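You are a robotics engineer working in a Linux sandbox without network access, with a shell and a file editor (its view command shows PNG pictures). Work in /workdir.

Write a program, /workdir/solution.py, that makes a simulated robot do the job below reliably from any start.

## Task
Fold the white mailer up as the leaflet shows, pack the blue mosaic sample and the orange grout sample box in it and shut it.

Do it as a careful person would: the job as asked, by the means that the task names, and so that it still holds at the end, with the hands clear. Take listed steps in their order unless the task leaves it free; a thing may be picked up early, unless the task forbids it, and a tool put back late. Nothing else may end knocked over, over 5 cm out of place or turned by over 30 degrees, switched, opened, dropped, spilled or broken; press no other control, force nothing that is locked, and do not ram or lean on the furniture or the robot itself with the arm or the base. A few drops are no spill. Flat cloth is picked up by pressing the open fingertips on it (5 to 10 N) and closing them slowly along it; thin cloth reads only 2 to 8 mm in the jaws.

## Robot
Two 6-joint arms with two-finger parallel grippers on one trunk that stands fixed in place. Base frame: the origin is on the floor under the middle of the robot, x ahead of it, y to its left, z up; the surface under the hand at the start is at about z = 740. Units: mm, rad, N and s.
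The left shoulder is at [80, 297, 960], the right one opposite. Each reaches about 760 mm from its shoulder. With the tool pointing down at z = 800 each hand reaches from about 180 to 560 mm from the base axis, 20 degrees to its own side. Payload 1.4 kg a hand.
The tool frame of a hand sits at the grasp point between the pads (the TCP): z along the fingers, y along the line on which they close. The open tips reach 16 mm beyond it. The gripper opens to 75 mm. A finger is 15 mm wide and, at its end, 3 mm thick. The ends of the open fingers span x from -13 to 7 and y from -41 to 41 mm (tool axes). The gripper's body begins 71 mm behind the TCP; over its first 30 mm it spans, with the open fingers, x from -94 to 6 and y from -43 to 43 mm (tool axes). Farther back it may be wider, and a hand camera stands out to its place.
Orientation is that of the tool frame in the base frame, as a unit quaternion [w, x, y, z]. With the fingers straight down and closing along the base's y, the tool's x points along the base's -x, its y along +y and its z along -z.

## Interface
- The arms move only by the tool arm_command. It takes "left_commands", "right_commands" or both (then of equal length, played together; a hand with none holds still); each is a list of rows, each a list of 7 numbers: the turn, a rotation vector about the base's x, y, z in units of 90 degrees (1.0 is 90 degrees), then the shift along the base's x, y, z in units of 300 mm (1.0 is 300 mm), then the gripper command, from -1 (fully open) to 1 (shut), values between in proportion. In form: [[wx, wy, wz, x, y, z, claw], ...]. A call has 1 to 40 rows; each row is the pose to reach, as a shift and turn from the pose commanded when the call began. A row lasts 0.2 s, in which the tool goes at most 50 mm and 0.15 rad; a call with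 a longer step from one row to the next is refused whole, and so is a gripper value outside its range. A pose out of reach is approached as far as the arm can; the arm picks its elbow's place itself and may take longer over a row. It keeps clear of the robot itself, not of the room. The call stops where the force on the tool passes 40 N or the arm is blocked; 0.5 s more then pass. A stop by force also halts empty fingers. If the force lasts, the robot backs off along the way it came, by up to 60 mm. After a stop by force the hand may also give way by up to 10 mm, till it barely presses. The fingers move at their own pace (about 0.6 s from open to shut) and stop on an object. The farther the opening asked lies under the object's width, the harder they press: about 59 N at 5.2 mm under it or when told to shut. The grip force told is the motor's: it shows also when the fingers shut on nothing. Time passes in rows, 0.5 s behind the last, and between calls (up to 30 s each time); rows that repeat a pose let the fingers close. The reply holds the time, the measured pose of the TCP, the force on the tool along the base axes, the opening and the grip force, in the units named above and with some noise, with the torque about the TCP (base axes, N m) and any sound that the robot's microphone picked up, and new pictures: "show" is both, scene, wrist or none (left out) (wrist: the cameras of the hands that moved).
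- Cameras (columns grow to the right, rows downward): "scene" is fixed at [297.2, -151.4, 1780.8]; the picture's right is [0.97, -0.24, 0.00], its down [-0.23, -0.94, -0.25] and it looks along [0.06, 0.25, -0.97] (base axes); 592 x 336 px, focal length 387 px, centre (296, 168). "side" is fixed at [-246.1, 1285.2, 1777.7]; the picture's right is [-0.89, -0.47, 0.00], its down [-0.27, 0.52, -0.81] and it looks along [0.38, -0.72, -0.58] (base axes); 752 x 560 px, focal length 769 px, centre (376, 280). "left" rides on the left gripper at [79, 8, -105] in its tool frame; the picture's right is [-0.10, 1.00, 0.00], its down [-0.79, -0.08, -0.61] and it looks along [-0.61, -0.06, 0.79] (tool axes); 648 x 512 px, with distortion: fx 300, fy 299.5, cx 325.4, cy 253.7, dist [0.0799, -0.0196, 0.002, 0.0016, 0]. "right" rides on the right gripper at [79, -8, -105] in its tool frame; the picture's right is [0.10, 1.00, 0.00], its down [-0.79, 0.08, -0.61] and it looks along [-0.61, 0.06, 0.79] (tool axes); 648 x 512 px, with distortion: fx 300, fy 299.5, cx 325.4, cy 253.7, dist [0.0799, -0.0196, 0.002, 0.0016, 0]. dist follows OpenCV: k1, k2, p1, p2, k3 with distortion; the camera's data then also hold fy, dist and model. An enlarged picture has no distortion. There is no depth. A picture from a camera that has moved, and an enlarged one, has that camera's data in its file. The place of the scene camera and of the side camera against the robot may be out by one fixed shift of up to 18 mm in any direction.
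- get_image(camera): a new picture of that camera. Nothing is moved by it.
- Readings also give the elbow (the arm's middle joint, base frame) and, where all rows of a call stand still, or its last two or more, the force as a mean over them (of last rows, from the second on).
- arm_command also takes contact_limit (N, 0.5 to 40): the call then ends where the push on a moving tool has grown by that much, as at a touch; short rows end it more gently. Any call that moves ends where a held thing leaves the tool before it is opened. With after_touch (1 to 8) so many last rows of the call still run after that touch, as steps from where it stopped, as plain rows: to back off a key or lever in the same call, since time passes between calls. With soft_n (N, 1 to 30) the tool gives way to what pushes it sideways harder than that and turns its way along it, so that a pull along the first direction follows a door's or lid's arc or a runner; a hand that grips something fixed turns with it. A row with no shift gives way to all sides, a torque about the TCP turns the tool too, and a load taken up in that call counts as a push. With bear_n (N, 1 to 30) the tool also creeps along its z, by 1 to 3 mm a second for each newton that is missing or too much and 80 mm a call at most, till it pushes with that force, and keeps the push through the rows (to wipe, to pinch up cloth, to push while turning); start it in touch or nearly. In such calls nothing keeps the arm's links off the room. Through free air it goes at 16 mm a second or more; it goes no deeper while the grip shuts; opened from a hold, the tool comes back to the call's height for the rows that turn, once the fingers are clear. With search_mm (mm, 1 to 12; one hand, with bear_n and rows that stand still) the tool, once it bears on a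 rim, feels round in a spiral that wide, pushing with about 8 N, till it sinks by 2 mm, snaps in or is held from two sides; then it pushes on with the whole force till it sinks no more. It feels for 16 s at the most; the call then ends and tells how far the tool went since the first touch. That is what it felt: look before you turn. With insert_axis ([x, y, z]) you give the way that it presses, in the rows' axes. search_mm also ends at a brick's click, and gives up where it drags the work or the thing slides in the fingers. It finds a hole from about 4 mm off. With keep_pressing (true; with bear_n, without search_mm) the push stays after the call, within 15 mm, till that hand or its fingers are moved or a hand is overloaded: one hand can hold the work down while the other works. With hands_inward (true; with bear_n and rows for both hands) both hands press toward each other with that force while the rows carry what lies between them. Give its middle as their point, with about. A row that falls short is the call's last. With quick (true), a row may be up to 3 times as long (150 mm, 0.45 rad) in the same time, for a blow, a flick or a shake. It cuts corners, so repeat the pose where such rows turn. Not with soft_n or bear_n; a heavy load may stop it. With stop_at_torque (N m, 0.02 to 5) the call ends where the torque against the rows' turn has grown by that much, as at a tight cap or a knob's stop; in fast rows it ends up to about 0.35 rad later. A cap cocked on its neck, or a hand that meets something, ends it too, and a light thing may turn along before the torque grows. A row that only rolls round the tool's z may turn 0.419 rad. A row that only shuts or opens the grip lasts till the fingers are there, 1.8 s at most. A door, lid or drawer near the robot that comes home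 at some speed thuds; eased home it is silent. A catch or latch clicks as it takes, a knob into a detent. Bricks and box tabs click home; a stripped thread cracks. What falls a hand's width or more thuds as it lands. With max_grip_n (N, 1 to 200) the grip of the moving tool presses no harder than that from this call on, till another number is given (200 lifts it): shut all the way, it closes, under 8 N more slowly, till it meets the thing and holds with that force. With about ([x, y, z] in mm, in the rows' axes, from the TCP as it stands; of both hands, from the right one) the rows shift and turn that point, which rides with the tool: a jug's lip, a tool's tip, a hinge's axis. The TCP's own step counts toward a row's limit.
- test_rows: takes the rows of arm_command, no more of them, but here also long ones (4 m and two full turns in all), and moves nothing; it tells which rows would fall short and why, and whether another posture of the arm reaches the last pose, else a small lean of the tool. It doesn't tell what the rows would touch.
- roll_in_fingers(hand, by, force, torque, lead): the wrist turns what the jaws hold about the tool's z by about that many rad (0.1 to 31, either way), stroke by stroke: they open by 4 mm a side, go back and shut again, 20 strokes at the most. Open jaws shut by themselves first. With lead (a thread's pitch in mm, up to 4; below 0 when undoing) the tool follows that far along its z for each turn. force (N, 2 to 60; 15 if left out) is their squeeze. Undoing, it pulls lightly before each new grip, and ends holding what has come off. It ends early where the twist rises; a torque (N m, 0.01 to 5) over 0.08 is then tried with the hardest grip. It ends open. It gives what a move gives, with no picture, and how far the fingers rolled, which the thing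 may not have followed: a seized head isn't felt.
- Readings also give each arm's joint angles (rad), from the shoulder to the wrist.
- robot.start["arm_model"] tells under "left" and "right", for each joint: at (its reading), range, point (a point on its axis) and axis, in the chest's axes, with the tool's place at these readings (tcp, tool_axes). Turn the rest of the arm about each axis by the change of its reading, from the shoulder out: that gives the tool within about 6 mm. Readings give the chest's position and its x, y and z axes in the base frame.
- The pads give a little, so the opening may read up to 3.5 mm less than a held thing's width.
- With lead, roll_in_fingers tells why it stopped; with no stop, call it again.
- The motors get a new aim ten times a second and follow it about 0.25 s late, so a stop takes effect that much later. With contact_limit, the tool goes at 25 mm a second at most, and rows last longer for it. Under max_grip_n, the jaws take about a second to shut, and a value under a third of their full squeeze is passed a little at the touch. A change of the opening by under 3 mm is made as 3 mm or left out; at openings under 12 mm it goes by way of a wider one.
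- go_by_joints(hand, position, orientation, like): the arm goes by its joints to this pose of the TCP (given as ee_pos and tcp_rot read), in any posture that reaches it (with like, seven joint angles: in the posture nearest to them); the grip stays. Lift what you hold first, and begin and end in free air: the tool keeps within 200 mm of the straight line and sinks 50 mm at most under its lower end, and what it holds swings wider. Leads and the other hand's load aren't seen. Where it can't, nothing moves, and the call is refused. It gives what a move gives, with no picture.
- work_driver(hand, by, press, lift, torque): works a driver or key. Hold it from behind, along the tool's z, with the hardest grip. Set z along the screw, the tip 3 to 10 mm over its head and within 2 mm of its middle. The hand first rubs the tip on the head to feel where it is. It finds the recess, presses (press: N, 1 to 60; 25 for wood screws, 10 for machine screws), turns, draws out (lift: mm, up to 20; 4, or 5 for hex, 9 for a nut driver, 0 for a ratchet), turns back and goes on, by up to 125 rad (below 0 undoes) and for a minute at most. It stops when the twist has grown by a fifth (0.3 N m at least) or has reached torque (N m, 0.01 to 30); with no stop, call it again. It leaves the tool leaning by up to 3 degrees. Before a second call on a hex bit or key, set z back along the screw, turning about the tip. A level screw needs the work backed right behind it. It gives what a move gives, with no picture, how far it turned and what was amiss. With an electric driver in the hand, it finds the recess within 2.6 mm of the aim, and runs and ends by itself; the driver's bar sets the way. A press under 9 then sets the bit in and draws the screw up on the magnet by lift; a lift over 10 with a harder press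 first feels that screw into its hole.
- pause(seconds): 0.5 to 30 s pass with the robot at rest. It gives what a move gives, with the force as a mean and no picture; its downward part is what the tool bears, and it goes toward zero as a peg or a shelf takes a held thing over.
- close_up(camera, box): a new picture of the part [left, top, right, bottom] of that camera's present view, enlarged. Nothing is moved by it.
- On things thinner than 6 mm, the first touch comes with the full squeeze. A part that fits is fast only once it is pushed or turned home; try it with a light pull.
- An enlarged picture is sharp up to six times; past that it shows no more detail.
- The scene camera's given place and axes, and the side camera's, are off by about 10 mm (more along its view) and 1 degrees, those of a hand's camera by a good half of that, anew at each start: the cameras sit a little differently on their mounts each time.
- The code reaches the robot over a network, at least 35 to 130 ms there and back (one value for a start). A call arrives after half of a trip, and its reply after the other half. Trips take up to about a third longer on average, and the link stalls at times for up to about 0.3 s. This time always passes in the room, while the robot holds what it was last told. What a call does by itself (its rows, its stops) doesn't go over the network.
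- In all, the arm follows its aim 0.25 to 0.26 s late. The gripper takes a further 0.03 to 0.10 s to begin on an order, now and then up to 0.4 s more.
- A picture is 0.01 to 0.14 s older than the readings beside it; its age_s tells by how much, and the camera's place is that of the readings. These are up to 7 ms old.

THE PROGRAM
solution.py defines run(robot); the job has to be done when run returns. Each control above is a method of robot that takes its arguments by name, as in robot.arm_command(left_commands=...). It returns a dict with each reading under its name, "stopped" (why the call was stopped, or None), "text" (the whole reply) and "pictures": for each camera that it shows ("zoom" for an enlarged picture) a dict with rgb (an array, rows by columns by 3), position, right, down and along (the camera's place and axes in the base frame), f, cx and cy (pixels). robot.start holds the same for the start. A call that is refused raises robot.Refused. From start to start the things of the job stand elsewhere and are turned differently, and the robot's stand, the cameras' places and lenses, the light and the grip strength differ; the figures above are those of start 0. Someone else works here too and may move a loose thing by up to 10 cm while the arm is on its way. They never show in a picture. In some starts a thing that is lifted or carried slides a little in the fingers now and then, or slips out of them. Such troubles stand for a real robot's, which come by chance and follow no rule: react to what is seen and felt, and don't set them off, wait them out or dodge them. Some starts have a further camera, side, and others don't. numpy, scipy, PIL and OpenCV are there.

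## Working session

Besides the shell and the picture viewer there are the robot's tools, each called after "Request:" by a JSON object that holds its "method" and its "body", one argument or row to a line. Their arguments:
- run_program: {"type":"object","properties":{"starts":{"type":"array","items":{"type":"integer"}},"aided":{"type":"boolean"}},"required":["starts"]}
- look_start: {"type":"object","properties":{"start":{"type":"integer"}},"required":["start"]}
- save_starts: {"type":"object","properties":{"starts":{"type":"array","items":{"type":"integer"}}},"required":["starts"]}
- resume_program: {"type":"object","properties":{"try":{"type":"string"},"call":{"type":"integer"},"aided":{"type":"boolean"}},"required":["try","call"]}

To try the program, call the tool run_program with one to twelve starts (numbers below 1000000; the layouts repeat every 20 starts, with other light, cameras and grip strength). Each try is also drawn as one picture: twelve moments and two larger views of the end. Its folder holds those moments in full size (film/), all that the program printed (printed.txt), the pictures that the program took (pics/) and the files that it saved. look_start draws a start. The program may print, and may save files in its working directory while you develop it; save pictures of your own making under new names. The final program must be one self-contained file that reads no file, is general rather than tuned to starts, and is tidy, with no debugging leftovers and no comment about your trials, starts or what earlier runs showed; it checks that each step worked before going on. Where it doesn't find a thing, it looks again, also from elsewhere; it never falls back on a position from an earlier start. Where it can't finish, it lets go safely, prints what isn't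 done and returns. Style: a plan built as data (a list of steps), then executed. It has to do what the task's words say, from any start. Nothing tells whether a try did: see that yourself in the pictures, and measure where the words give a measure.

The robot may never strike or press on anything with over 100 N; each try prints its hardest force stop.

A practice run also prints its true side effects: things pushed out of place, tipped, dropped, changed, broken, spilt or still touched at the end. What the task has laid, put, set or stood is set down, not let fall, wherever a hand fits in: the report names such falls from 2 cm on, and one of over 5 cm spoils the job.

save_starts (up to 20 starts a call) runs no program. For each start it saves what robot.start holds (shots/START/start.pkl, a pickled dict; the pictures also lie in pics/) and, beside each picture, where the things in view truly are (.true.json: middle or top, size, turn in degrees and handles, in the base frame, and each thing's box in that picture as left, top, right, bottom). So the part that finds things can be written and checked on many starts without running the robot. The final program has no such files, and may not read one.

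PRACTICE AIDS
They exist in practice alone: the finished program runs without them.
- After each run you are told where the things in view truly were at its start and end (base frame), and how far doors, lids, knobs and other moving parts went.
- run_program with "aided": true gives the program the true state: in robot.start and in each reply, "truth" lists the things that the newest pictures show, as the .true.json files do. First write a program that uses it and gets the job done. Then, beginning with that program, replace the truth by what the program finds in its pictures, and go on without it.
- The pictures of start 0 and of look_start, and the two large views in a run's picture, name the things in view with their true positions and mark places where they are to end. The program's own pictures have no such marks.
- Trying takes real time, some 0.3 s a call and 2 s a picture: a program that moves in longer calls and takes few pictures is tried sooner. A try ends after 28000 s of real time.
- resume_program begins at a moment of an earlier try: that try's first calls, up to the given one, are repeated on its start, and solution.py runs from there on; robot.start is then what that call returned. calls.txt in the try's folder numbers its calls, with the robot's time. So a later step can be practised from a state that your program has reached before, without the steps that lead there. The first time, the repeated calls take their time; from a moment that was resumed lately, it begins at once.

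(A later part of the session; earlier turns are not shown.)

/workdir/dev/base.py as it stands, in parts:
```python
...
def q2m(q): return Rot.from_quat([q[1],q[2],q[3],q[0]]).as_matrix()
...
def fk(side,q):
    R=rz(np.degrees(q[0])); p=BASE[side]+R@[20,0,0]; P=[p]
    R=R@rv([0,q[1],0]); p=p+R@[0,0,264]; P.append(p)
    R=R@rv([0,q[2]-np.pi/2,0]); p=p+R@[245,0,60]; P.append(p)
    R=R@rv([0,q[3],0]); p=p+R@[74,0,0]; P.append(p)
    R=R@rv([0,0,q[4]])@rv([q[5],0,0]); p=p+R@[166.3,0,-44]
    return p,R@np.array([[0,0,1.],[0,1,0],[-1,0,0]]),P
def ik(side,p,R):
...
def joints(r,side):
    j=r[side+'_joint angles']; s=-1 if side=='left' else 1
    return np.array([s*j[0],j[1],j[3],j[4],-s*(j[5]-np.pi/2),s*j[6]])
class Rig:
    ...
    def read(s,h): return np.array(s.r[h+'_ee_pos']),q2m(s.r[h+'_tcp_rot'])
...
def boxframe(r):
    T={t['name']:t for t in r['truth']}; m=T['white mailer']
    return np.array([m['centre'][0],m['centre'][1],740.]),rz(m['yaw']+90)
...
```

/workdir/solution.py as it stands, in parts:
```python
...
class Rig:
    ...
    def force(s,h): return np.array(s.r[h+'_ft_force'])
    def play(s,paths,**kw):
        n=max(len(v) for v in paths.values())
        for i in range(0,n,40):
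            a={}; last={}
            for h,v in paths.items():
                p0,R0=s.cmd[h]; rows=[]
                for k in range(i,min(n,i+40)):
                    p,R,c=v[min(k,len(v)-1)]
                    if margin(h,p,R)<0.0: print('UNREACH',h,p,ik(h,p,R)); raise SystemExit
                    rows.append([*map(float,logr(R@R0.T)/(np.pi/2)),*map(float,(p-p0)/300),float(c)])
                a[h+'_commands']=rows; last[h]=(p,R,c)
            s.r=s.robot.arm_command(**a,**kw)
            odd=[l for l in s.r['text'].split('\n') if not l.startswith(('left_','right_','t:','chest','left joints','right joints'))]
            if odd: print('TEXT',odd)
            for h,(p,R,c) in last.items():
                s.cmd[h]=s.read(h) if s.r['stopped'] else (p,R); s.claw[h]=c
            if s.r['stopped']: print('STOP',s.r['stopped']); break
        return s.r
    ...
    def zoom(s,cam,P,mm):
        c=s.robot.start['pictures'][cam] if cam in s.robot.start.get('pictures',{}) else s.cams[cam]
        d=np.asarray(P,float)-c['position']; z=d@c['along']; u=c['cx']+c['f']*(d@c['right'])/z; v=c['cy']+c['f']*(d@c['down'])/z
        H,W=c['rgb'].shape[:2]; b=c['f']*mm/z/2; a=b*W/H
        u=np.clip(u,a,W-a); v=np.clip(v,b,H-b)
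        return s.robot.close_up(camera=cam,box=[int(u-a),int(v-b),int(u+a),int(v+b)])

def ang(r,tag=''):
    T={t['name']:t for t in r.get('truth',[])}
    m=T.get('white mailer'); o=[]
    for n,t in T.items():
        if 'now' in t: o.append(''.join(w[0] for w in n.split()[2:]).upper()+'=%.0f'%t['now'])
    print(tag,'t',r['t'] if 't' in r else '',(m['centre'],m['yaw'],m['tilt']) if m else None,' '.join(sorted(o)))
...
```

View /tmp/a.png

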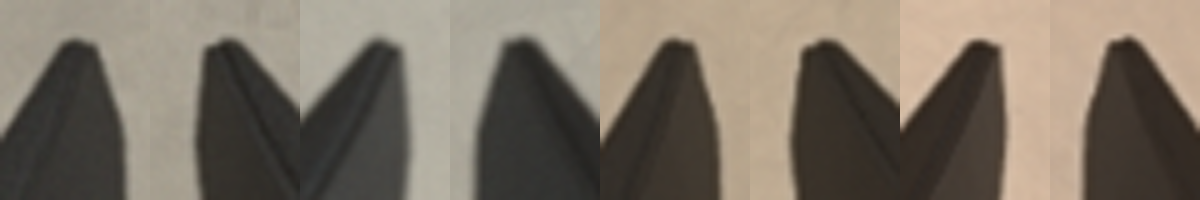

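```bash
cd /workdir/dev; cat > core.py <<'E'
import math
import numpy as np
import cv2
from scipy.ndimage import map_coordinates
from scipy.optimize import least_squares
from scipy.spatial.transform import Rotation

# ---------------------------------------------------------------- geometry

def vec(*a):
    return np.array(a, float)


def unit(v):
    v = np.asarray(v, float)
    return v / np.linalg.norm(v)


def cross(a, b):
    return vec(a[1] * b[2] - a[2] * b[1], a[2] * b[0] - a[0] * b[2], a[0] * b[1] - a[1] * b[0])


def rot(w):
    return cv2.Rodrigues(np.asarray(w, float))[0]


def rotvec(R):
    return Rotation.from_matrix(R).as_rotvec()


def rx(deg):
    return rot([math.radians(deg), 0, 0])


def ry(deg):
    return rot([0, math.radians(deg), 0])


def rz(deg):
    return rot([0, 0, math.radians(deg)])


def sind(deg):
    return math.sin(math.radians(deg))


def cosd(deg):
    return math.cos(math.radians(deg))


def frame(z, x):
    """Tool axes with the fingers along z and the camera's side toward x."""
    z = unit(z)
    x = unit(np.asarray(x, float) - z * np.dot(x, z))
    return np.column_stack([x, cross(z, x), z])


# ---------------------------------------------------------------- the arms

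TIP = 16.0
SHOULDER = {"left": vec(60, 300, 960), "right": vec(60, -300, 960)}
Q_MIN = vec(-2.58, -1.535, 0.40, -1.535, -1.535, -2.059)
Q_MAX = vec(2.58, 2.059, 3.054, 1.535, 1.535, 2.059)
FLANGE = np.array([[0, 0, 1.0], [0, 1, 0], [-1, 0, 0]])
STIFFNESS = vec(80, 80, 80, 20, 10, 10)
DEAD_BAND = vec(0.0045, 0.014, 0.011, 0.009, 0.009, 0.007)
SAG = vec(0, -0.003, 0, -0.002, -0.001, 0)


def chain(side, q):
    """Fingertip, tool axes, and each joint's point and axis."""
    R = rot([0, 0, q[0]])
    across = R[:, 1]
    shoulder = SHOULDER[side] + 20 * R[:, 0]
    elbow = shoulder + R @ rot([0, q[1], 0]) @ vec(0, 0, 264)
    wrist = elbow + R @ rot([0, q[1] + q[2] - math.pi / 2, 0]) @ vec(245, 0, 60)
    R = R @ rot([0, q[1] + q[2] + q[3] - math.pi / 2, 0])
    centre, yaw_axis = wrist + 74 * R[:, 0], R[:, 2]
    R = R @ rot([0, 0, q[4]]) @ rot([q[5], 0, 0]) @ FLANGE
    points = np.array([SHOULDER[side], shoulder, elbow, wrist, centre, centre])
    axes = np.array([vec(0, 0, 1), across, across, across, yaw_axis, R[:, 2]])
    return centre + R @ vec(44, 0, 166.3 + TIP), R, points, axes


def solve(side, tip, R):
    """Joint angles that put the fingertip there, or None."""
    w = tip - R @ vec(44, 0, 166.3 + TIP) - SHOULDER[side]
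    q1 = math.atan2(w[1], w[0])
    local = rot([0, 0, -q1]) @ R
    q5 = math.asin(np.clip(local[1, 2], -1, 1))
    pitch = math.atan2(-local[2, 2], local[0, 2])
    r, h = math.hypot(w[0], w[1]) - 20 - 74 * math.cos(pitch), w[2] + 74 * math.sin(pitch)
    fore = math.hypot(245, 60)
    c = (r * r + h * h - 264 ** 2 - fore ** 2) / (2 * 264 * fore)
    if abs(c) > 1:
        return None
    bend = math.acos(c)
    q2 = math.atan2(r, h) - math.atan2(fore * math.sin(bend), 264 + fore * math.cos(bend))
    q3 = bend + math.atan2(60, 245)
    q4 = (pitch - q2 - q3 + 1.5 * math.pi) % (2 * math.pi) - math.pi
    roll = (rot([0, pitch, 0]) @ rot([0, 0, q5])).T @ local @ FLANGE.T
    return vec(q1, q2, q3, q4, q5, math.atan2(roll[2, 1], roll[1, 1]))


def slack(q):
    """How far (rad) a posture is from the nearest joint limit."""
    return -9.0 if q is None else min((q - Q_MIN).min(), (Q_MAX - q).min())


def jacobian(side, q):
    tip, _, points, axes = chain(side, q)
    return np.vstack([np.cross(axes, tip - points).T, axes.T])


def gravity_torque(side, q):
    tip, R, P, A = chain(side, q)
    centres = np.array([(P[1] + P[2]) / 2, (P[2] + P[3]) / 2, (P[3] + P[4]) / 2, P[4], tip + R @ vec(-40, 0, -100)])
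    weights = vec(1.47, 0.98, 0.47, 0.4, 0.72) * 9.81e-3
    torque = np.zeros(6)
    for j in range(1, 6):
        arm = weights[j - 1:] @ (centres[j - 1:] - P[j])
        torque[j] = arm[0] * A[j][1] - arm[1] * A[j][0]
    return torque
E
cat > vis.py <<'E'


# ---------------------------------------------------------------- cameras

def axes_of(pic):
    return Rotation.from_matrix(np.column_stack([pic["right"], pic["down"], pic["along"]])).as_matrix()


def project(pic, Q):
    """Pixels of points given in the camera's frame."""
    z = np.maximum(Q[..., 2], 1e-3)
    x, y = Q[..., 0] / z, Q[..., 1] / z
    if "dist" in pic:
        k1, k2, p1, p2, k3 = pic["dist"]
        r2 = np.minimum(x * x + y * y, 2.5)
        d = 1 + k1 * r2 + k2 * r2 ** 2 + k3 * r2 ** 3
        x, y = x * d + 2 * p1 * x * y + p2 * (r2 + 2 * x * x), y * d + p1 * (r2 + 2 * y * y) + 2 * p2 * x * y
    return np.stack([pic["cx"] + pic["f"] * x, pic["cy"] + pic.get("fy", pic["f"]) * y], -1)


def rays(pic, uv):
    K = np.array([[pic["f"], 0, pic["cx"]], [0, pic.get("fy", pic["f"]), pic["cy"]], [0, 0, 1.0]])
    xy = cv2.undistortPoints(np.asarray(uv, float).reshape(-1, 1, 2), K, np.array(pic.get("dist", [0] * 5), float))
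    return np.column_stack([xy.reshape(-1, 2), np.ones(len(xy))])


def sample(image, uv, order=1):
    return map_coordinates(image, [uv[..., 1] - 0.5, uv[..., 0] - 0.5], order=order, mode="nearest")
E
cat > an5.py <<'E'
exec(open('core.py').read()+open('vis.py').read())
import pickle, vis0, base
np.set_printoptions(precision=1,suppress=True,linewidth=170)
def tips(pics):
    g=np.percentile([p['rgb'][...,2] for p in pics],80,axis=0).astype(np.float32); out=[]
    for a,b in ((170,328),(328,490)):
        sub=g[150:300,a:b]; lo=np.percentile(sub[-25:],5); hi=np.median(sub[:30])
        big=cv2.resize(sub,None,fx=8,fy=8,interpolation=cv2.INTER_CUBIC)
        n,lab,st,_=cv2.connectedComponentsWithStats((big<(lo+hi)/2).astype(np.uint8)); k=1+np.argmax(st[1:,4]); v,u=np.nonzero(lab==k)
        top=v<v.min()+8; out.append((a+(u[top].mean()+.5)/8,150+v.min()/8))
    return np.array(out)
APEX=np.array([[5.5,-38.7,15.5],[5.5,38.7,15.5]])-[0,0,16]
def fit(run,free):
    D=pickle.load(open(f'../runs/{run}/log.pkl','rb')); O,B=base.boxframe(D['start']); out=pickle.load(open('cal.pkl','rb')); obs={}; T={}
    for h in SHOULDER:
        E=[e['r'] for e in D['log'] if e['h']==h and e['kind']=='pic']; T[h]=(tips([r['pictures'][h] for r in E]),E[0]['pictures'][h])
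        ds=[d for d in out[run,h] if d['n']>150]
        mo=np.array([d['R'].T@(d['camread'][0]-d['p']) for d in ds]); 
        if not free: print('mount',mo.mean(0),mo.std(0),T[h][0].ravel())
        mR=Rotation.from_matrix([d['R'].T@d['camread'][1] for d in ds]).mean().as_matrix()
        obs[h]=(mo.mean(0)-[0,0,16],mR,[(q:=base.ik(h,d['p'],d['R']),gravity_torque(h,q),np.tanh((d['qc']-q)/.003),B.T@(d['cam'][0]-O),B.T@d['cam'][1]) for d in ds])
    sig=np.r_[[.05]*6,[6]*3,[.01]*3,[1e-9,.003,.003,.01,.01,1e-9],np.array([.003]*6)*('d' in free)+1e-9,np.array([2]*3+[.005]*3)*('B' in free)+1e-9,np.array([1e-9,1e-9,1e-9,.003,.003,.003])*('b' in free)+1e-9]
    def f(x,show=False):
        r=[]; Ob=O+[x[-3],x[-2],0]; Bb=rz(x[-1])@B; 
        for k,h in enumerate(SHOULDER):
            y=x[k*36:k*36+36]*sig; mo,mR,L=obs[h]; mo=mo+y[6:9]; mR=rot(y[9:12])@mR; rr=[]
            for q,g,s,cp,cR in L:
                p,R,_,_=chain(h,q+y[:6]+y[12:18]*g+y[18:24]*s+y[30:36]*np.tanh(g/.05)); p=SHOULDER[h]+rot(y[27:30])@(p-SHOULDER[h])+y[24:27]; R=rot(y[27:30])@R
                Rt=Bb@cR@mR.T; pt=Ob+Bb@cp-Rt@mo; E=R@Rt.T
                rr.append([*(p-pt),*(vec(E[2,1],E[0,2],E[1,0])*250)])
            r+=list(np.ravel(rr))+list(((project(T[h][1],(APEX-mo)@mR)-T[h][0])*3).ravel())+list(x[k*36:k*36+36])
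            if show: print(run,h,free,'rms',np.sqrt((np.array(rr)**2).mean(0)),'\n   off',y[:6]*1e3,'cam',y[6:9],y[9:12]*1e3,'g',y[12:18]*1e3,*(['\n   d',y[18:24]*1e3,'B',y[24:27],y[27:30]*1e3,'b',y[30:]*1e3] if free else []))
        return np.r_[r,x[-3:]*.3]
    s=least_squares(f,np.zeros(75),loss='soft_l1',max_nfev=15); f(s.x,True); print('   box',s.x[-3:],'cost',round(s.cost))
for run in ('005_start3','005_start9'):
    for free in ('','d','dB','dBb'): fit(run,free)
E
time python3 an5.py
```

```text
mount [  78.5    8.  -105.1] [0.5 1.  0.3] [247.1 239.9 426.9 223.9]
mount [  78.9   -7.8 -104.6] [0.3 0.7 0.2] [239.8 199.9 413.6 213.5]
005_start3 left  rms [0.8 1.3 0.8 0.8 0.6 0.8] 
   off [ 16.7  -5.1 -11.8  13.7  -7.2 -26.8] cam [ 0.4 -4.2 12.5] [ 2.3 -8.3  7.8] g [-0.   0.6  2.4 12.4  2.1  0. ]
005_start3 right  rms [1.3 1.3 1.3 0.9 0.7 1.1] 
   off [ 38.8 -34.5  25.9 -49.9 -78.3  49.8] cam [-7.2  0.   0.5] [-5.5 -2.6  5.6] g [ 0.   1.3  1.3  3.5  3.1 -0. ]
   box [-0.3  1.5  0.7] cost 97
005_start3 left d rms [0.7 1.1 0.8 0.8 0.6 0.5] 
   off [ 19.7  -3.8 -13.4  13.4  -7.1 -25.9] cam [ 0.5 -4.2 12.3] [ 2.4 -8.3  8.6] g [ 0.   0.5  2.5 11.3  2.2  0. ] 
   d [-2.1 -0.2  0.  -0.4  0.  -1.6] B [ 0.  0. -0.] [-0.  0. -0.] b [ 0. -0. -0.  0.  0.  0.]
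005_start3 right d rms [1.1 0.9 1.2 0.9 0.6 0.9] 
   off [ 38.8 -31.5  19.2 -47.3 -77.7  48.6] cam [-7.1  0.   0.3] [-5.4 -2.6  5.7] g [ 0.   1.4  1.   4.6  3.2 -0. ] 
   d [-2.4 -0.6 -0.1 -0.3 -1.7 -0.8] B [-0.  0. -0.] [-0. -0.  0.] b [-0.  0. -0.  0.  0.  0.]
   box [0.3 2.4 0.8] cost 83
005_start3 left dB rms [0.7 0.9 0.5 0.6 0.5 0.5] 
   off [ 17.7  -4.5  -6.1  12.5 -12.  -25.5] cam [ 0.5 -4.2 12.3] [ 2.4 -8.1  8.3] g [-0.   0.6  2.2 10.9  6.  -0. ] 
   d [-1.6 -0.4 -0.1 -0.5 -0.5 -1.7] B [ 1.5 -1.1 -0.6] [ 3.4 -6.4  0.2] b [-0. -0. -0.  0. -0. -0.]
005_start3 right dB rms [1.  0.7 0.7 0.8 0.5 0.7] 
   off [ 35.4 -19.    9.4 -42.3 -69.1  50.9] cam [-7.1 -0.2  0.4] [-5.1 -2.6  6.2] g [-0.   1.   0.5  7.   2.3 -0. ] 
   d [-2.4 -1.  -0.4 -0.7 -1.8 -0.9] B [-2.2 -1.8 -0.4] [-4.2 -8.8  0.3] b [-0. -0.  0. -0. -0. -0.]
   box [0.2 1.  0.7] cost 64
005_start3 left dBb rms [0.6 0.9 0.5 0.6 0.6 0.5] 
   off [ 17.   -3.7  -4.4  11.9 -11.6 -23.8] cam [ 0.6 -4.4 12.2] [ 2.3 -7.8  6.5] g [0.  0.4 1.7 7.1 1.4 0. ] 
   d [-1.6 -0.3 -0.2 -0.4 -0.2 -1.5] B [ 1.4 -1.1 -0.3] [ 3.4 -4.9  0.2] b [-0.  -0.   0.   1.8  1.4  0.1]
005_start3 right dBb rms [1.  0.8 0.8 0.8 0.6 0.7] 
   off [ 35.3 -23.2  12.5 -44.  -71.5  51. ] cam [-7.1 -0.2  0.2] [-5.2 -2.3  5.6] g [ 0.   1.1  0.9  5.3  1.  -0. ] 
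   d [-2.2 -0.8 -0.2 -0.6 -1.3 -0.8] B [-1.9 -1.4 -0.4] [-3.4 -6.3  0.3] b [-0.   0.   0.   0.1  1.  -0.3]
   box [0.1 0.7 0.6] cost 66
mount [  79.5    7.1 -105.3] [1.  0.5 0.3] [259.1 231.9 435.5 216. ]
mount [  79.5   -8.  -104.9] [0.7 0.5 0.2] [241.9 223.  403.4 235.5]
005_start9 left  rms [1.4 2.1 1.1 1.2 1.  0.9] 
   off [  4.2  36.9 -40.8  54.6  15.   64.6] cam [-1.7 -9.5  8.2] [-8.9 -6.3  3.8] g [-0.  -1.3  0.6  8.8  0.5 -0. ]
005_start9 right  rms [1.2 1.5 0.9 1.2 0.8 0.9] 
   off [  0.1  23.7 -19.6  39.1 -57.9  81.5] cam [ 5.6  1.3 -2.1] [-1.3  0.3  1.3] g [ 0.  -0.6  0.5  7.2  0.2  0. ]
   box [-1.   0.  -0.6] cost 120
005_start9 left d rms [1.2 1.8 1.1 1.2 1.  0.6] 
   off [  3.5  32.8 -41.8  54.7  14.9  65.1] cam [-1.6 -9.5  8. ] [-8.9 -6.5  3.2] g [-0.  -0.6  0.7  7.3  0.5 -0. ] 
   d [-2.8 -0.9  0.7 -0.5 -0.5 -0.6] B [ 0. -0.  0.] [-0. -0.  0.] b [-0.  0.  0.  0.  0.  0.]
005_start9 right d rms [0.9 1.2 0.7 1.1 0.7 0.7] 
   off [ -0.1  20.  -19.9  39.2 -57.4  81.6] cam [ 5.5  1.4 -2. ] [-0.8  0.3  1.7] g [-0.  -0.3  0.6  7.1  0.2  0. ] 
   d [-2.5 -0.9  0.5  0.  -0.8 -0.8] B [0. 0. 0.] [-0.  0. -0.] b [-0. -0.  0. -0. -0.  0.]
   box [-1.2 -0.  -0.6] cost 97
005_start9 left dB rms [0.6 0.7 0.5 0.6 1.  0.5] 
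   off [-8.5  2.5 -4.  42.6 11.2 57.7] cam [-1.5 -9.6  7.8] [-8.1 -5.7  1.6] g [ 0.   0.7  1.2 13.   2.5  0. ] 
   d [-2.1 -0.7 -0.1  0.7 -1.5 -1.1] B [ 5.1 -0.5 -0.4] [-0.8 -8.8 -0.1] b [-0. -0.  0.  0. -0. -0.]
005_start9 right dB rms [0.6 0.6 0.5 0.5 0.5 0.6] 
   off [  8.9   1.2  -8.   37.4 -52.9  92.2] cam [ 5.2  1.3 -1.9] [-1.   2.   3.6] g [ 0.   0.4  1.2 12.4  3.6  0. ] 
   d [-2.9 -1.   0.2  0.5 -1.8 -1.2] B [ 0.1  0.3 -1.5] [-2.2 -6.7  0.1] b [-0.  0.  0.  0.  0. -0.]
   box [-5.9  0.3 -0.7] cost 52
005_start9 left dBb rms [0.6 0.6 0.5 0.7 0.8 0.5] 
   off [-8.7  3.4 -1.  42.8 10.9 57.2] cam [-1.6 -9.5  7.8] [-7.8 -5.7  1.9] g [ 0.   0.6  0.5  6.1  1.5 -0. ] 
   d [-2.  -0.6  0.2  0.4 -1.5 -1.2] B [ 5.1 -0.6 -0.3] [-0.6 -9.3 -0.1] b [ 0.  -0.  -0.   3.   0.3  1. ]
005_start9 right dBb rms [0.6 0.6 0.5 0.5 0.5 0.6] 
   off [  9.    1.8  -5.9  36.4 -52.7  91.6] cam [ 5.1  1.3 -1.7] [-0.5  1.7  4.2] g [-0.   0.4  1.   8.2  0.7  0. ] 
   d [-2.9 -0.9  0.1  0.3 -1.7 -1.3] B [ 0.2  0.4 -1.4] [-1.5 -6.9  0.1] b [-0.  -0.   0.   2.6  0.9 -0. ]
   box [-5.9  0.2 -0.7] cost 49
real	0m39.073s
user	0m48.221s
sys	0m0.718s
```

```bash
cd /workdir/dev; cat > an6.py <<'E'
exec(open('core.py').read()+open('vis.py').read())
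import pickle, base
np.set_printoptions(precision=2,suppress=True,linewidth=170)
for run in ('005_start3','005_start9'):
    D=pickle.load(open(f'../runs/{run}/log.pkl','rb'))
    for h in SHOULDER:
        A=[];B=[];C=[]
        for e in D['log']:
            if e['h']!=h or e['kind']!='pic': continue
            r=e['r']; c=r['pictures'][h]; p,R,_=base.fk(h,base.joints(r,h)); p2=np.array(r[h+'_ee_pos']); R2=base.q2m(r[h+'_tcp_rot']); Cc=axes_of(c)
            A.append([*(R.T@(c['position']-p)),*(1e3*rotvec(R.T@Cc))]); B.append([*(R2.T@(c['position']-p2)),*(1e3*rotvec(R2.T@Cc))]); C.append([*(p-p2),*(1e3*rotvec(R@R2.T))])
        print(run,h,'\n cam vs joints',np.mean(A,0),np.std(A,0),'\n cam vs pose',np.mean(B,0),np.std(B,0),'\n joints vs pose',np.mean(C,0),np.std(C,0))
    print({tuple(e['r']['chest position']) for e in D['log'][::30]},D['log'][50]['r']['chest axes'])
E
python3 an6.py
```

```text
005_start3 left 
 cam vs joints [  78.56    7.9  -105.09 -497.52 -548.1  1601.85] [0.46 0.94 0.37 1.49 1.53 0.85] 
 cam vs pose [  78.55    7.97 -105.11 -497.09 -548.07 1602.24] [0.47 0.96 0.29 1.24 1.57 0.9 ] 
 joints vs pose [ 0.01  0.08 -0.    0.04  0.23 -0.23] [0.26 0.24 0.23 0.95 1.19 1.32]
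005_start3 right 
 cam vs joints [  78.86   -7.73 -104.64 -533.45 -484.36 1415.07] [0.33 0.76 0.32 2.31 1.1  1.04] 
 cam vs pose [  78.87   -7.8  -104.63 -533.47 -484.3  1414.91] [0.33 0.69 0.23 2.04 1.19 0.92] 
 joints vs pose [-0.05  0.02 -0.01  0.03  0.08  0.25] [0.34 0.24 0.36 1.16 1.47 1.31]
{(-0.2, -0.2, 960.0)} [[1.0, 0.0, 0.0], [0.0, 1.0, 0.0], [0.0, 0.0, 1.0]]
005_start9 left 
 cam vs joints [  79.41    7.12 -105.37 -495.46 -547.67 1602.32] [1.04 0.58 0.38 1.17 1.45 1.02] 
 cam vs pose [  79.42    7.07 -105.33 -495.5  -548.05 1602.07] [0.96 0.53 0.35 0.96 1.48 0.94] 
 joints vs pose [ 0.03  0.01 -0.03 -0.22 -0.    0.19] [0.23 0.22 0.21 1.01 1.1  1.32]
005_start9 right 
 cam vs joints [  79.54   -7.94 -105.02 -533.54 -483.2  1416.08] [0.66 0.48 0.32 1.08 0.86 1.09] 
 cam vs pose [  79.56   -7.97 -104.93 -533.36 -483.96 1416.34] [0.63 0.5  0.23 1.58 0.97 0.85] 
 joints vs pose [ 0.01 -0.03 -0.04  0.05  0.19 -0.39] [0.19 0.27 0.28 1.18 1.04 1.36]
{(0.0, 0.2, 960.0)} [[1.0, 0.0, 0.0], [0.0, 1.0, 0.0], [0.0, 0.0, 1.0]]
```

```bash
cd /workdir/dev; cat > rig.py <<'E'


# ---------------------------------------------------------------- the hands

TABLE = 740.0
SHUT, OPEN = 1.0, -1.0
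ERROR_PRIOR = vec(*[0] * 12, 0.6e-3, 1e-3, 10e-3, 3e-3, 0, 0, 0, 0, -0.006)
ERROR_SIGMA = vec(0.02, 0.02, 0.02, 0.05, 0.05, 0.06, 6, 6, 6, 0.008, 0.008, 0.008,
                  0.5e-3, 1e-3, 3e-3, 3e-3, 2, 2, 1.5, 0.003, 0.003)
PLAY = vec(0.0025, 0.0006, 0, 0, 0.0012, 0.001)


def claw_for(gap):
    return 1 - 2 * gap / 75


class Hand:
    """One arm: its readings, what it was last told, and how its readings err."""

    def __init__(self, side, start):
        self.side = side
        self.error = ERROR_PRIOR.copy()
        self.read(start)
        self.aim = self.q.copy()
        self.way = np.zeros(6)
        self.claw = float(np.clip(claw_for(self.gap), -1, 1))
        self.push = np.zeros(3)
        self.goal = self.pose()
        pic, (tip, R, _, _) = start["pictures"][side], chain(side, self.q)
        self.mount = R.T @ (pic["position"] - tip), R.T @ axes_of(pic)

    def read(self, reply):
        j, s = reply[self.side + "_joint angles"], (-1 if self.side == "left" else 1)
        q = vec(s * j[0], j[1], j[3], j[4], -s * (j[5] - math.pi / 2), s * j[6])
        self.q = q
        self.gap = reply[self.side + "_finger_gap"]
        self.grip = reply[self.side + "_grip_force"]
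        self.force = np.array(reply[self.side + "_ft_force"], float)

    def drift(self, q, error):
        return error[:6] + vec(0, *error[12:16], 0) * gravity_torque(self.side, q)

    def model(self, q, lean, error):
        """True fingertip pose for these motor angles."""
        tip, R, _, _ = chain(self.side, q + self.drift(q, error) - PLAY * lean)
        tilt, foot = rot([*error[19:21], 0]), SHOULDER[self.side]
        return foot + error[16:19] + tilt @ (tip - foot), tilt @ R

    def lean(self):
        return np.tanh((self.aim - self.q) / 0.003)

    def pose(self):
        return self.model(self.q, self.lean(), self.error)

    def lens(self, error):
        return self.mount[0] + error[6:9], rot(error[9:12]) @ self.mount[1]

    def camera(self):
        (tip, R), (p, C) = self.pose(), self.lens(self.error)
        return tip + R @ p, R @ C

    def posture(self, tip, R):
        """Motor angles for a true fingertip pose, or None."""
        tilt, foot = rot([*self.error[19:21], 0]), SHOULDER[self.side]
        q = solve(self.side, foot + tilt.T @ (tip - foot - self.error[16:19]), tilt.T @ R)
        return None if q is None else q - self.drift(q, self.error)


class Trouble(Exception):
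    pass


class Rig:
    """Both hands, moved along true fingertip paths in spite of soft, sticky joints."""

    def __init__(self, robot):
        self.robot = robot
        self.reply = robot.start
        self.hands = {side: Hand(side, robot.start) for side in SHOULDER}
        self.views = {k: v for k, v in robot.start["pictures"].items() if k not in SHOULDER}

    def call(self, name, **args):
        self.reply = getattr(self.robot, name)(**args)
        if "left_ee_pos" in self.reply:
            for hand in self.hands.values():
                hand.read(self.reply)
        return self.reply

    def send(self, aims, **options):
        """Plays lists of (joint aim, claw), one list for each moving hand."""
        count = max(len(a) for a in aims.values())
        aims = {s: a + [a[-1]] * (count - len(a)) for s, a in aims.items()}
        steps = {s: [] for s in aims}
        last = {s: self.hands[s].aim for s in aims}
        for k in range(count):
            parts = 1
            for s, a in aims.items():
                (p0, R0, _, _), (p1, R1, _, _) = chain(s, last[s]), chain(s, a[k][0])
                shift = np.linalg.norm(p1 - p0 - TIP * (R1 - R0)[:, 2])
                parts = max(parts, math.ceil(shift / 45), math.ceil(np.linalg.norm(rotvec(R1 @ R0.T)) / 0.135))
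            for s, a in aims.items():
                steps[s] += [(last[s] + (a[k][0] - last[s]) * (i + 1) / parts, a[k][1]) for i in range(parts)]
                last[s] = a[k][0]
        total = len(next(iter(steps.values())))
        for first in range(0, total, 40):
            args = {}
            for s, a in steps.items():
                p0, R0, _, _ = chain(s, self.hands[s].aim)
                rows = []
                for q, claw in a[first:first + 40]:
                    p, R, _, _ = chain(s, q)
                    shift = p - p0 - TIP * (R - R0)[:, 2]
                    rows.append([*map(float, rotvec(R @ R0.T) / (math.pi / 2)), *map(float, shift / 300), float(claw)])
                args[s + "_commands"] = rows
            if first + 40 >= total:
                args.update(options)
            reply = self.call("arm_command", **args)
            halted = reply["stopped"] or "short" in reply["text"]
            for s, a in steps.items():
                hand = self.hands[s]
                hand.aim, hand.claw = a[first:first + 40][-1]
                if halted:
                    hand.aim = hand.q.copy()
                    hand.goal, hand.push = hand.pose(), np.zeros(3)
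            if halted:
                raise Trouble("the arm was stopped: " + str(reply["stopped"] or reply["text"]))

    def aims_along(self, side, stops, step=30.0, turn=7.0):
        """Joint aims through stops (tip, axes, claw, push); None keeps the last value."""
        hand = self.hands[side]
        (tip0, R0), claw, push0 = hand.goal, hand.claw, hand.push
        q0, out = hand.q, []
        for stop in stops:
            tip, R, new_claw, push = [a if a is not None else b for a, b in zip([*stop, None, None, None], (tip0, R0, claw, push0))]
            claw, push, w = new_claw, np.asarray(push, float), rotvec(R @ R0.T)
            n = max(1, math.ceil(np.linalg.norm(tip - tip0) / step), math.ceil(math.degrees(np.linalg.norm(w)) / turn),
                    math.ceil(np.linalg.norm(push - push0) / 4))
            for t in np.arange(1, n + 1) / n:
                q = hand.posture(tip0 + t * (tip - tip0), rot(t * w) @ R0)
                if slack(q) < 0:
                    raise Trouble("the %s hand cannot reach %s" % (side, np.round(tip)))
                hand.way = np.clip(hand.way + (q - q0) / 0.0015, -1, 1)
                load = jacobian(side, q)[:3].T @ (push0 + t * (push - push0)) / 1000
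                out.append((np.clip(q + SAG + (DEAD_BAND + PLAY) * hand.way + load / STIFFNESS, Q_MIN, Q_MAX), claw))
                q0 = q
            tip0, R0, push0 = tip, R, push
        hand.goal, hand.push = (tip0, R0), push0
        return out

    def move(self, paths, step=30.0, turn=7.0, rest=1, **options):
        aims = {s: self.aims_along(s, stops, step, turn) for s, stops in paths.items()}
        self.send({s: a + [a[-1]] * rest for s, a in aims.items()}, **options)

    def swing(self, postures, claw=None, **options):
        """Goes by the joints, in free air."""
        aims = {}
        for s, q in postures.items():
            hand = self.hands[s]
            hand.way = np.clip((q - hand.q) / 0.0015, -1, 1)
            aims[s] = [(q + SAG + DEAD_BAND * hand.way, hand.claw if claw is None else claw)] * 3
            hand.goal, hand.push = hand.model(q, hand.way, hand.error), np.zeros(3)
        self.send(aims, **options)

    def settle(self, *sides, within=1.2, tries=3):
        """Trims the aim of free hands till their tips stand at the goal."""
        for _ in range(tries):
            aims = {}
            for s in sides:
                hand = self.hands[s]
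                if np.linalg.norm(hand.pose()[0] - hand.goal[0]) < within:
                    continue
                miss = hand.posture(*hand.goal) - hand.posture(*hand.pose())
                way = np.sign(miss) * (np.abs(miss) * np.linalg.norm(jacobian(s, hand.q)[:3], axis=0) > 0.4)
                lead = way * np.maximum(way * (hand.aim - hand.q), 0.8 * DEAD_BAND + way * SAG)
                hand.way = np.where(way == 0, hand.way, way)
                aims[s] = [(np.clip(np.where(way == 0, hand.aim, hand.q + miss + lead), Q_MIN, Q_MAX), hand.claw)] * 2
            if not aims:
                return
            self.send(aims)
E
cat > calib.py <<'E'


# ---------------------------------------------------------------- the flat blank as a calibration target

OUTLINE = [
    [(-126.7, 11), (-126.7, 100)], [(-124.5, 100), (-122.5, 135)], [(-122, 135), (-110, 159.5), (-70, 159.5)],
    [(-65.5, 160), (-65.5, 166.5)], [(-61.7, 168), (-58.2, 233.6), (-46, 233.6)], [(-21, 233.6), (21, 233.6)],
    [(46, 233.6), (58.2, 233.6), (61.7, 168)], [(65.5, 166.5), (65.5, 160)],
    [(70, 159.6), (110.2, 159.6), (122.5, 135)], [(123, 135), (125, 100)],
    [(131, 97.5), (135.2, 109.5), (147.5, 122.6), (165.8, 136.3), (183, 146), (227.5, 146), (245, 92)],
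    [(254, 87.5), (290, 87.5)], [(309.5, 67), (309.5, 0)],
    [(46.8, 99), (20.5, 99), (20.5, 94.6), (46.8, 94.6), (46.8, 99)],
    [(-20.5, 99), (-46.8, 99), (-46.8, 94.6), (-20.5, 94.6), (-20.5, 99)]]
APEXES = np.array([[5.5, -38.7, -0.5], [5.5, 38.7, -0.5]])


def outline_points():
    points, normals = [], []
    for line in OUTLINE:
        for a, b in zip(np.array(line, float), np.array(line[1:], float)):
            length = np.linalg.norm(b - a)
            t = (b - a) / length
            for s in np.arange(1.5, length - 1.2, 3):
                for m in (1, -1):
                    points.append([a[0] + s * t[0], m * (a[1] + s * t[1]), 3])
                    normals.append([-t[1], m * t[0], 0])
    return np.array(points), np.array(normals)


def fit_blank(pic, p, C, reaches=(34, 24, 14, 8, 4, 3)):
    """Refines a camera's pose (p, C) in the blank's frame; returns it with the count of matched edge points."""
    P, N = outline_points()
    blue = cv2.GaussianBlur(pic["rgb"][..., 2].astype(np.float32), (0, 0), 0.7)
    dark = (cv2.GaussianBlur(pic["rgb"].max(2), (0, 0), 1.5) < 60).astype(np.uint8)
    dark = cv2.dilate(cv2.morphologyEx(dark, cv2.MORPH_OPEN, np.ones((9, 9))), np.ones((11, 11)))
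    size = vec(*blue.shape[::-1])
    index = np.arange(len(P))
    for reach in reaches:
        uv = project(pic, (P - p) @ C)
        along = project(pic, (P + np.cross(N, [0, 0, 0.5]) - p) @ C) - uv
        n = along[:, ::-1] * [1, -1] / (np.linalg.norm(along, axis=1)[:, None] + 1e-9)
        n *= np.sign(((project(pic, (P + 0.5 * N - p) @ C) - uv) * n).sum(1))[:, None]
        s = np.arange(-reach - 1, reach + 1.01, 0.5)
        line = uv[:, None] + s[None, :, None] * n[:, None]
        profile = sample(blue, line)
        fall = (profile[:, :-2] - profile[:, 2:]) * (1 - sample(dark, line, 0)[:, 1:-1])
        k = np.clip(np.argmax(fall * (1 - 0.5 * (s[1:-1] / reach) ** 2), 1), 1, fall.shape[1] - 2)
        a, b, c = fall[index, k - 1], fall[index, k], fall[index, k + 1]
        found = uv + n * (s[1:-1][k] + 0.5 * np.clip(0.5 * (a - c) / np.minimum(a - 2 * b + c, -1e-3), -1, 1))[:, None]
        seen = ((P - p) @ C[:, 2] > 30) & (uv > 4).all(1) & (uv < size - 4).all(1) & (b > 6)

        def miss(x):
            return ((project(pic, (P - p - x[:3]) @ rot(x[3:] / 200) @ C) - found) * n).sum(1)

        for _ in range(4):
            r = miss(np.zeros(6))
            J = np.column_stack([(miss(e) - r) / 1e-3 for e in np.eye(6) * 1e-3])
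            w = seen / (1 + (r / max(0.5, reach / 6)) ** 2) ** 2
            information = J.T @ (J * w[:, None])
            x = -np.linalg.solve(information + 0.01 * np.eye(6), J.T @ (w * r))
            p, C = p + x[:3], rot(x[3:] / 200) @ C
    good = seen & (np.abs(r) < 1.2)
    return p, C, information, good.sum(), good.sum() / max(seen.sum(), 1)


def find_apexes(pics):
    """Pixels of the two open fingertips, from pictures with changing backgrounds."""
    steady = np.percentile([pic["rgb"][..., 2] for pic in pics], 85, axis=0).astype(np.float32)
    out = []
    for a, b in ((170, 328), (328, 490)):
        part = steady[150:300, a:b]
        level = (np.percentile(part[-25:], 5) + np.median(part[:30])) / 2
        big = cv2.resize(part, None, fx=8, fy=8, interpolation=cv2.INTER_CUBIC)
        _, labels, stats, _ = cv2.connectedComponentsWithStats((big < level).astype(np.uint8))
        v, u = np.nonzero(labels == 1 + np.argmax(stats[1:, 4]))
        out.append((a + (u[v < v.min() + 8].mean() + 0.5) / 8, 150 + v.min() / 8))
    return np.array(out)


def adjust(rig, shots, place):
    """Fits both arms' errors and the blank's place (x, y, heading) to the shots."""
    sides, n = list(shots), len(ERROR_PRIOR)
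    apexes = {s: find_apexes([shot["pic"] for shot in shots[s]]) for s in sides if len(shots[s]) >= 3}

    def misfit(x, side):
        hand, error = rig.hands[side], ERROR_PRIOR + x[:n] * ERROR_SIGMA
        origin, B = vec(place[0] + x[n], place[1] + x[n + 1], TABLE), rz(place[2] + x[n + 2] / 4)
        lens_p, lens_C = hand.lens(error)
        out = [x[:n]]
        for shot in shots[side]:
            tip, R = hand.model(shot["q"], shot["lean"], error)
            E = B.T @ R @ lens_C @ shot["C"].T
            out.append(shot["weight"] @ vec(*(B.T @ (tip + R @ lens_p - origin) - shot["p"]), 200 * E[2, 1], 200 * E[0, 2], 200 * E[1, 0]))
        if side in apexes:
            out.append(3 * (project(shots[side][0]["pic"], (APEXES - lens_p) @ lens_C) - apexes[side]).ravel())
        return np.concatenate(out)

    x = np.concatenate([(rig.hands[s].error - ERROR_PRIOR) / ERROR_SIGMA for s in sides] + [np.zeros(3)])
    for _ in range(4):
        H, g = np.diag([0.0] * (len(x) - 3) + [0.003] * 3), np.zeros(len(x))
        for k, s in enumerate(sides):
            own = np.r_[k * n:k * n + n, len(x) - 3:len(x)]
            r = misfit(x[own], s)
            J = np.column_stack([(misfit(x[own] + e, s) - r) / 1e-3 for e in np.eye(n + 3) * 1e-3])
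            w = np.ones(len(r))
            w[n:] = 1 / np.sqrt(1 + (r[n:] / 2) ** 2)
            H[np.ix_(own, own)] += J.T @ (J * w[:, None])
            g[own] += J.T @ (w * r)
        x -= np.linalg.solve(H, g)
    for k, s in enumerate(sides):
        rig.hands[s].error = ERROR_PRIOR + x[k * n:k * n + n] * ERROR_SIGMA
        rig.hands[s].misfit = np.sqrt(np.mean(misfit(np.r_[x[k * n:k * n + n], x[-3:]], s)[n:] ** 2))
    return place + x[-3:] * [1, 1, 0.25]


def shot_of(hand, pic, place):
    origin, B = vec(place[0], place[1], TABLE), rz(place[2])
    p, C = hand.camera()
    p, C, information, count, share = fit_blank(pic, B.T @ (p - origin), B.T @ C)
    if count < 100 or share < 0.6:
        return None
    spread = np.linalg.inv(information + 1e-4 * np.eye(6)) * 2 + np.diag([0.6] * 3 + [0.4] * 3) ** 2
    return dict(pic=pic, q=hand.q.copy(), lean=hand.lean(), p=p, C=C, weight=np.linalg.cholesky(np.linalg.inv(spread)).T)
E
cat > dbg.py <<'E'


import pickle, base64, zlib
np.set_printoptions(precision=1,suppress=True,linewidth=170)
DOWN=np.diag([-1.,1,-1])
PARK={'left':vec(0.7,0,1.6,1.3,0,0),'right':vec(-0.7,0,1.6,1.3,0,0)}
class Dev(Rig):
    n=0
    def call(s,name,**a):
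        r=Rig.call(s,name,**a); s.n+=1
        if name=='arm_command':
            s.log.append({h:(x.q.copy(),x.aim.copy(),x.force.copy(),r[h+'_torque']) for h,x in s.hands.items()})
            odd=[l for l in r['text'].split('\n') if not l.startswith(('left_','right_','t:','chest','left joints','right joints'))]
            if odd: print('TEXT',s.n,odd)
        return r
    @property
    def O(s): return vec(s.place[0],s.place[1],TABLE)
    @property
    def B(s): return rz(s.place[2])
    def at(s,P,R=None,claw=None,push=None):
        return (None if P is None else s.O+s.B@vec(*P),None if R is None else s.B@R,claw,None if push is None else s.B@vec(*push))
    def tip(s,h): return s.B.T@(s.hands[h].pose()[0]-s.O)
    def go(s,h,*stops,**kw): s.move({h:stops},**kw)
    def rep(s,h,tag=''):
        x=s.hands[h]; p,R=x.pose(); print(s.n,tag,h[0],'tip',s.tip(h),'err',s.B.T@(p-x.goal[0]),'rot',np.degrees(s.B.T@rotvec(R@x.goal[1].T)),'F',s.B.T@x.force,'gap',x.gap)
    def zoom(s,cam,P,mm):
        c=s.views[cam]; Q=(s.O+s.B@vec(*P)-c['position'])@axes_of(c); u,v=project(c,Q); H,W=c['shape'][:2]; b=min(H/2,c['f']*mm/Q[2]/2); a=b*W/H
        u=np.clip(u,a,W-a); v=np.clip(v,b,H-b)
        return s.call('close_up',camera=cam,box=[int(u-a),int(v-b),int(u+a),int(v+b)])
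    def ang(s,tag='',P=(0,0,30),mm=330,cams=('side',),adopt=False):
        T={}
        for cam in cams: T.update({t['name']:t for t in s.zoom(cam,P,mm).get('truth',[])})
        m=T.get('white mailer'); o=[]
        for n,t in T.items():
            if 'now' in t and abs(t['now'])>.9: o.append(''.join(w[0] for w in n.split()[2:]).upper()+'=%.0f'%t['now'])
        s.now={''.join(w[0] for w in n.split()[2:]).upper():t['now'] for n,t in T.items() if 'now' in t}
        if m:
            d=vec(*m['centre'][:2],m['yaw']+90)
            if not hasattr(s,'bias'): s.bias=s.place-d
            if adopt: s.place=d+s.bias
        print(s.n,tag,'box',(d+s.bias-s.place,m['centre'][2],m['tilt']) if m else None,' '.join(sorted(o)))
    def save(s,tag):
        d={k:v for k,v in s.__dict__.items() if k not in('robot','reply','hands')}; d['hands']={h:dict(x.__dict__) for h,x in s.hands.items()}
        pickle.dump(d,open('state_%s.pkl'%tag,'wb')); print('SAVED',tag,'call',s.n)
def dev(robot):
    if 'STATE' in globals():
        g=Dev.__new__(Dev); d=pickle.loads(zlib.decompress(base64.b64decode(STATE))); g.__dict__.update(d); g.robot=robot; g.reply=robot.start; g.log=[]
        for h,v in d['hands'].items():
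            x=Hand.__new__(Hand); x.__dict__.update(v); g.hands[h]=x
        return g
    g=Dev(robot); g.log=[]
    g.views={k:{**{a:b for a,b in v.items() if a!='rgb'},'shape':v['rgb'].shape} for k,v in g.views.items()}
    m={t['name']:t for t in robot.start['truth']}['white mailer']; g.place=vec(*m['centre'][:2],m['yaw']+90)
    rng=np.random.default_rng(1); shots={h:[] for h in SHOULDER}
    for h,o in (('left','right'),('right','left')):
        g.swing({o:PARK[o]},OPEN); x=g.hands[h]
        while len(shots[h])<8:
            p=g.O+g.B@vec(rng.uniform(-90,90),rng.uniform(-130,130),rng.uniform(60,120))
            R=rz(np.degrees(np.arctan2(*(p-SHOULDER[h])[1::-1])))@ry(rng.uniform(-40,25))@rx(rng.uniform(-35,35))@rz(rng.uniform(-100,100))@DOWN
            q=x.posture(p,R)
            if slack(q)<0.1: continue
            cam=p+R@vec(79,0,-121); al=R@vec(-0.61,0,0.79)
            if al[2]>-0.65: continue
            hit=g.B.T@(cam+al*(740-cam[2])/al[2]-g.O)
            if abs(hit[1])>150 or not -90<hit[0]<200: continue
            pa=np.array([chain(h,x.q+(q-x.q)*t)[0] for t in np.linspace(0,1,12)])
            if pa[:,2].min()<790 or pa[:,0].max()>600: continue
            g.swing({h:q},OPEN,show='wrist'); sh=shot_of(x,g.reply['pictures'][h],g.place)
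            if sh: shots[h].append(sh); g.place=adjust(g,{k:v for k,v in shots.items() if v},g.place)
            else: print('no fit')
        print(h,x.misfit,x.error[:6]*1e3,x.error[6:9],g.place)
    g.swing({'right':PARK['right']}); g.ang('start'); g.save('cal')
    return g
E
cat > mk.sh <<'E'
#!/bin/bash
# mk.sh exp.py [state.pkl]
cd /workdir/dev; cat core.py vis.py rig.py calib.py $EXTRA dbg.py $1 > /workdir/solution.py
if [ -n "$2" ]; then python3 -c "
import sys,base64,zlib,pickle
b=open('$2','rb').read(); print('resume at call',pickle.loads(b)['n'],file=sys.stderr); print('STATE=%r'%base64.b64encode(zlib.compress(b)))" >> /workdir/solution.py; fi
python3 -m py_compile /workdir/solution.py
E
cat > e4.py <<'E'
def run(robot):
    g=dev(robot)
    RR=frame([0.2,0.55,-1],[-0.3,-1,0])
    RL=frame([0.25,-0.3,-1],[0,1,0])
    g.swing({'left':g.hands['left'].posture(*g.at([-140,55,100],RL)[:2]),'right':g.hands['right'].posture(*g.at([0,-70,100],RR)[:2])},SHUT)
    g.move({'left':[g.at([-134,55,15],RL)],'right':[g.at([0,-60,15],RR)]})
    for h in SHOULDER: g.rep(h)
    g.settle('left','right')
    for h in SHOULDER: g.rep(h,'settled')
    for F in ([0,0,-2],[0,0,-5],[0,0,-10],[0,0,-20],[6,0,-20],[-6,0,-20],[0,6,-20],[0,-6,-20],[0,0,-20],[0,0,-12]):
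        g.go('right',g.at([0,-60,3],push=F),step=4,rest=3); g.rep('right',str(F))
    for F in ([0,0,-2],[0,0,-5],[0,0,-10],[0,0,-20],[6,0,-20],[-6,0,-20],[0,6,-20],[0,-6,-20],[0,0,-20],[0,0,-2]):
        g.go('left',g.at([-134,55,0],push=F),step=4,rest=3); g.rep('left',str(F))
    g.ang(); g.save('a')
    for F in ([2,0,-1],[4,0,-1],[6,0,-1],[8,0,-1]):
        g.go('left',g.at([-129,55,0],push=F),step=4,rest=2); g.rep('left',str(F))
    g.call('get_image',camera='left')
    for a in range(6,140,6):
        r=65 if a<30 else 60
        g.go('left',g.at([-64-r*cosd(a),55,r*sind(a)],push=[5*cosd(a),0,-5*sind(a)*0] if a<30 else [0,0,0]),step=2); g.rep('left','arc%d'%a)
        if a in (6,12,30,60,90,138): g.ang()
    g.go('left',g.at([-100,55,120]))
    g.ang(); g.call('pause',seconds=10); g.ang()
    pickle.dump(g.log,open('log.pkl','wb'))
E
./mk.sh e4.py
```

```text
(no output)
```

Request:
{"method": "run_program", "body": {
  "starts": [3],
  "aided": true
}}

```text
start 3: the program crashed; ended at 42 s after 15 calls; force stops 0; side effects: none; picture: runs/006_start3/film.png
truly, at the start (base frame, mm): white mailer middle [397.0, 145.0, 741.0], turned -91.0 degrees; blue mosaic sample middle [439.0, -185.0, 760.0], turned -83.0 degrees; white mailer inside top [401.0, 145.0, 743.0], turned -91.0 degrees; orange grout sample box middle [528.0, -176.0, 761.0], turned -88.0 degrees; white mailer front wall middle [302.0, 147.0, 741.0], turned to 0.0 degrees (shut 90.0, open 0.0); white mailer left front ear middle [305.0, 275.0, 741.0], turned to -0.0 degrees (shut 90.0, open 0.0); white mailer left outer wall middle [400.0, 280.0, 741.0], turned to 0.0 degrees (shut 90.0, open 0.0); white mailer left wall top middle [400.0, 314.0, 741.0], turned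 to 0.0 degrees (shut 90.0, open 0.0); white mailer back wall middle [493.0, 143.0, 741.0], turned to -0.0 degrees (shut 90.0, open 0.0); white mailer left back ear middle [494.0, 271.0, 741.0], turned to 0.0 degrees (shut 90.0, open 0.0); white mailer right front ear middle [300.0, 18.0, 741.0], turned to -0.0 degrees (shut 90.0, open 0.0); white mailer left inner wall middle [401.0, 349.0, 741.0], turned to 0.0 degrees (shut 90.0, open 0.0); white mailer right outer wall middle [394.0, 10.0, 741.0], turned to 0.0 degrees (shut 90.0, open 0.0); blue work shorts middle [514.0, -368.0, 772.0], its own corners (two of the hem, then the upper outer ends) [[554.0, -320.0, 741.0], [444.0, -340.0, 741.0], [427.0, -317.0, 766.0], [557.0, -277.0, 745.0]], the middle of its top edge [429.0, -360.0, 785.0], 20% lying open; white mailer right wall top middle [393.0, -25.0, 741.0], turned to 0.0 degrees (shut 90.0, open 0.0); white mailer right back ear middle [489.0, 14.0, 741.0], turned to 0.0 degrees (shut 90.0, open 0.0)
truly, at the end (base frame, mm): white mailer middle [397.0, 145.0, 741.0], turned -91.0 degrees; blue mosaic sample middle [439.0, -185.0, 760.0], turned -83.0 degrees; white mailer inside top [401.0, 145.0, 743.0], turned -91.0 degrees; orange grout sample box middle [528.0, -176.0, 761.0], turned -88.0 degrees; white mailer front wall middle [302.0, 147.0, 741.0], turned to 0.0 degrees (shut 90.0, open 0.0); white mailer right front ear middle [300.0, 18.0, 741.0], turned to -0.0 degrees (shut 90.0, open 0.0); white mailer right outer wall middle [394.0, 10.0, 741.0], turned to 0.0 degrees (shut 90.0, open 0.0); white mailer right wall top middle [393.0, -25.0, 741.0], turned to 0.0 degrees (shut 90.0, open 0.0); white mailer back wall middle [493.0, 143.0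, 741.0], turned to -0.0 degrees (shut 90.0, open 0.0); white mailer left front ear middle [305.0, 275.0, 741.0], turned to -0.0 degrees (shut 90.0, open 0.0); white mailer right inner wall middle [393.0, -59.0, 741.0], turned to 0.0 degrees (shut 90.0, open 0.0); white mailer right back ear middle [489.0, 14.0, 741.0], turned to 0.0 degrees (shut 90.0, open 0.0); white mailer left outer wall middle [400.0, 280.0, 741.0], turned to 0.0 degrees (shut 90.0, open 0.0); white mailer left wall top middle [400.0, 314.0, 741.0], turned to 0.0 degrees (shut 90.0, open 0.0); white mailer left back ear middle [494.0, 271.0, 741.0], turned to 0.0 degrees (shut 90.0, open 0.0); white mailer left inner wall middle [401.0, 349.0, 741.0], turned to 0.0 degrees (shut 90.0, open 0.0)
truly, parts that move: white mailer front wall turns from 90 (shut) to 0 (open) degrees: 0 at the start, 0 to 0 on the way, 0 at the end; white mailer left front ear turns from 90 (shut) to 0 (open) degrees: -0 at the start, -0 to -0 on the way, -0 at the end; white mailer left outer wall turns from 90 (shut) to 0 (open) degrees: 0 at the start, 0 to 0 on the way, 0 at the end; white mailer left wall top turns from 90 (shut) to 0 (open) degrees: 0 at the start, 0 to 0 on the way, 0 at the end; white mailer back wall turns from 90 (shut) to 0 (open) degrees: -0 at the start, -0 to -0 on the way, -0 at the end; white mailer left back ear turns from 90 (shut) to 0 (open) degrees: 0 at the start, 0 to 0 on the way, 0 at the end; white mailer right front ear turns from 90 (shut) to 0 (open) degrees: -0 at the start, -0 to -0 on the way, -0 at the end; white mailer left inner wall turns from 90 (shut) to 0 (open) degrees: 0 at the start, 0 to 0 on the way, 0 at the end
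left 0.8146209095838313 [ -0.5  -4.7  -4.2  15.  -12.6 -25.2] [ 1.1 -4.1 12.4] [393.1 141.9  -1.3]
Traceback (most recent call last):
  File "solution.py", line 528, in run
    g=dev(robot)
  File "solution.py", line 521, in dev
    g.swing({h:q},OPEN,show='wrist'); sh=shot_of(x,g.reply['pictures'][h],g.place)
    ~~~~~~~^^^^^^^^^^^^^^^^^^^^^^^^^
  File "solution.py", line 313, in swing
    self.send(aims, **options)
    ~~~~~~~~~^^^^^^^^^^^^^^^^^
  File "solution.py", line 268, in send
    reply = self.call("arm_command", **args)
  File "solution.py", line 463, in call
    r=Rig.call(s,name,**a); s.n+=1
  File "solution.py", line 234, in call
    self.reply = getattr(self.robot, name)(**args)
                 ~~~~~~~~~~~~~~~~~~~~~~~~~^^^^^^^^
Refused: row 1 steps farther than a row can; nothing moved
```

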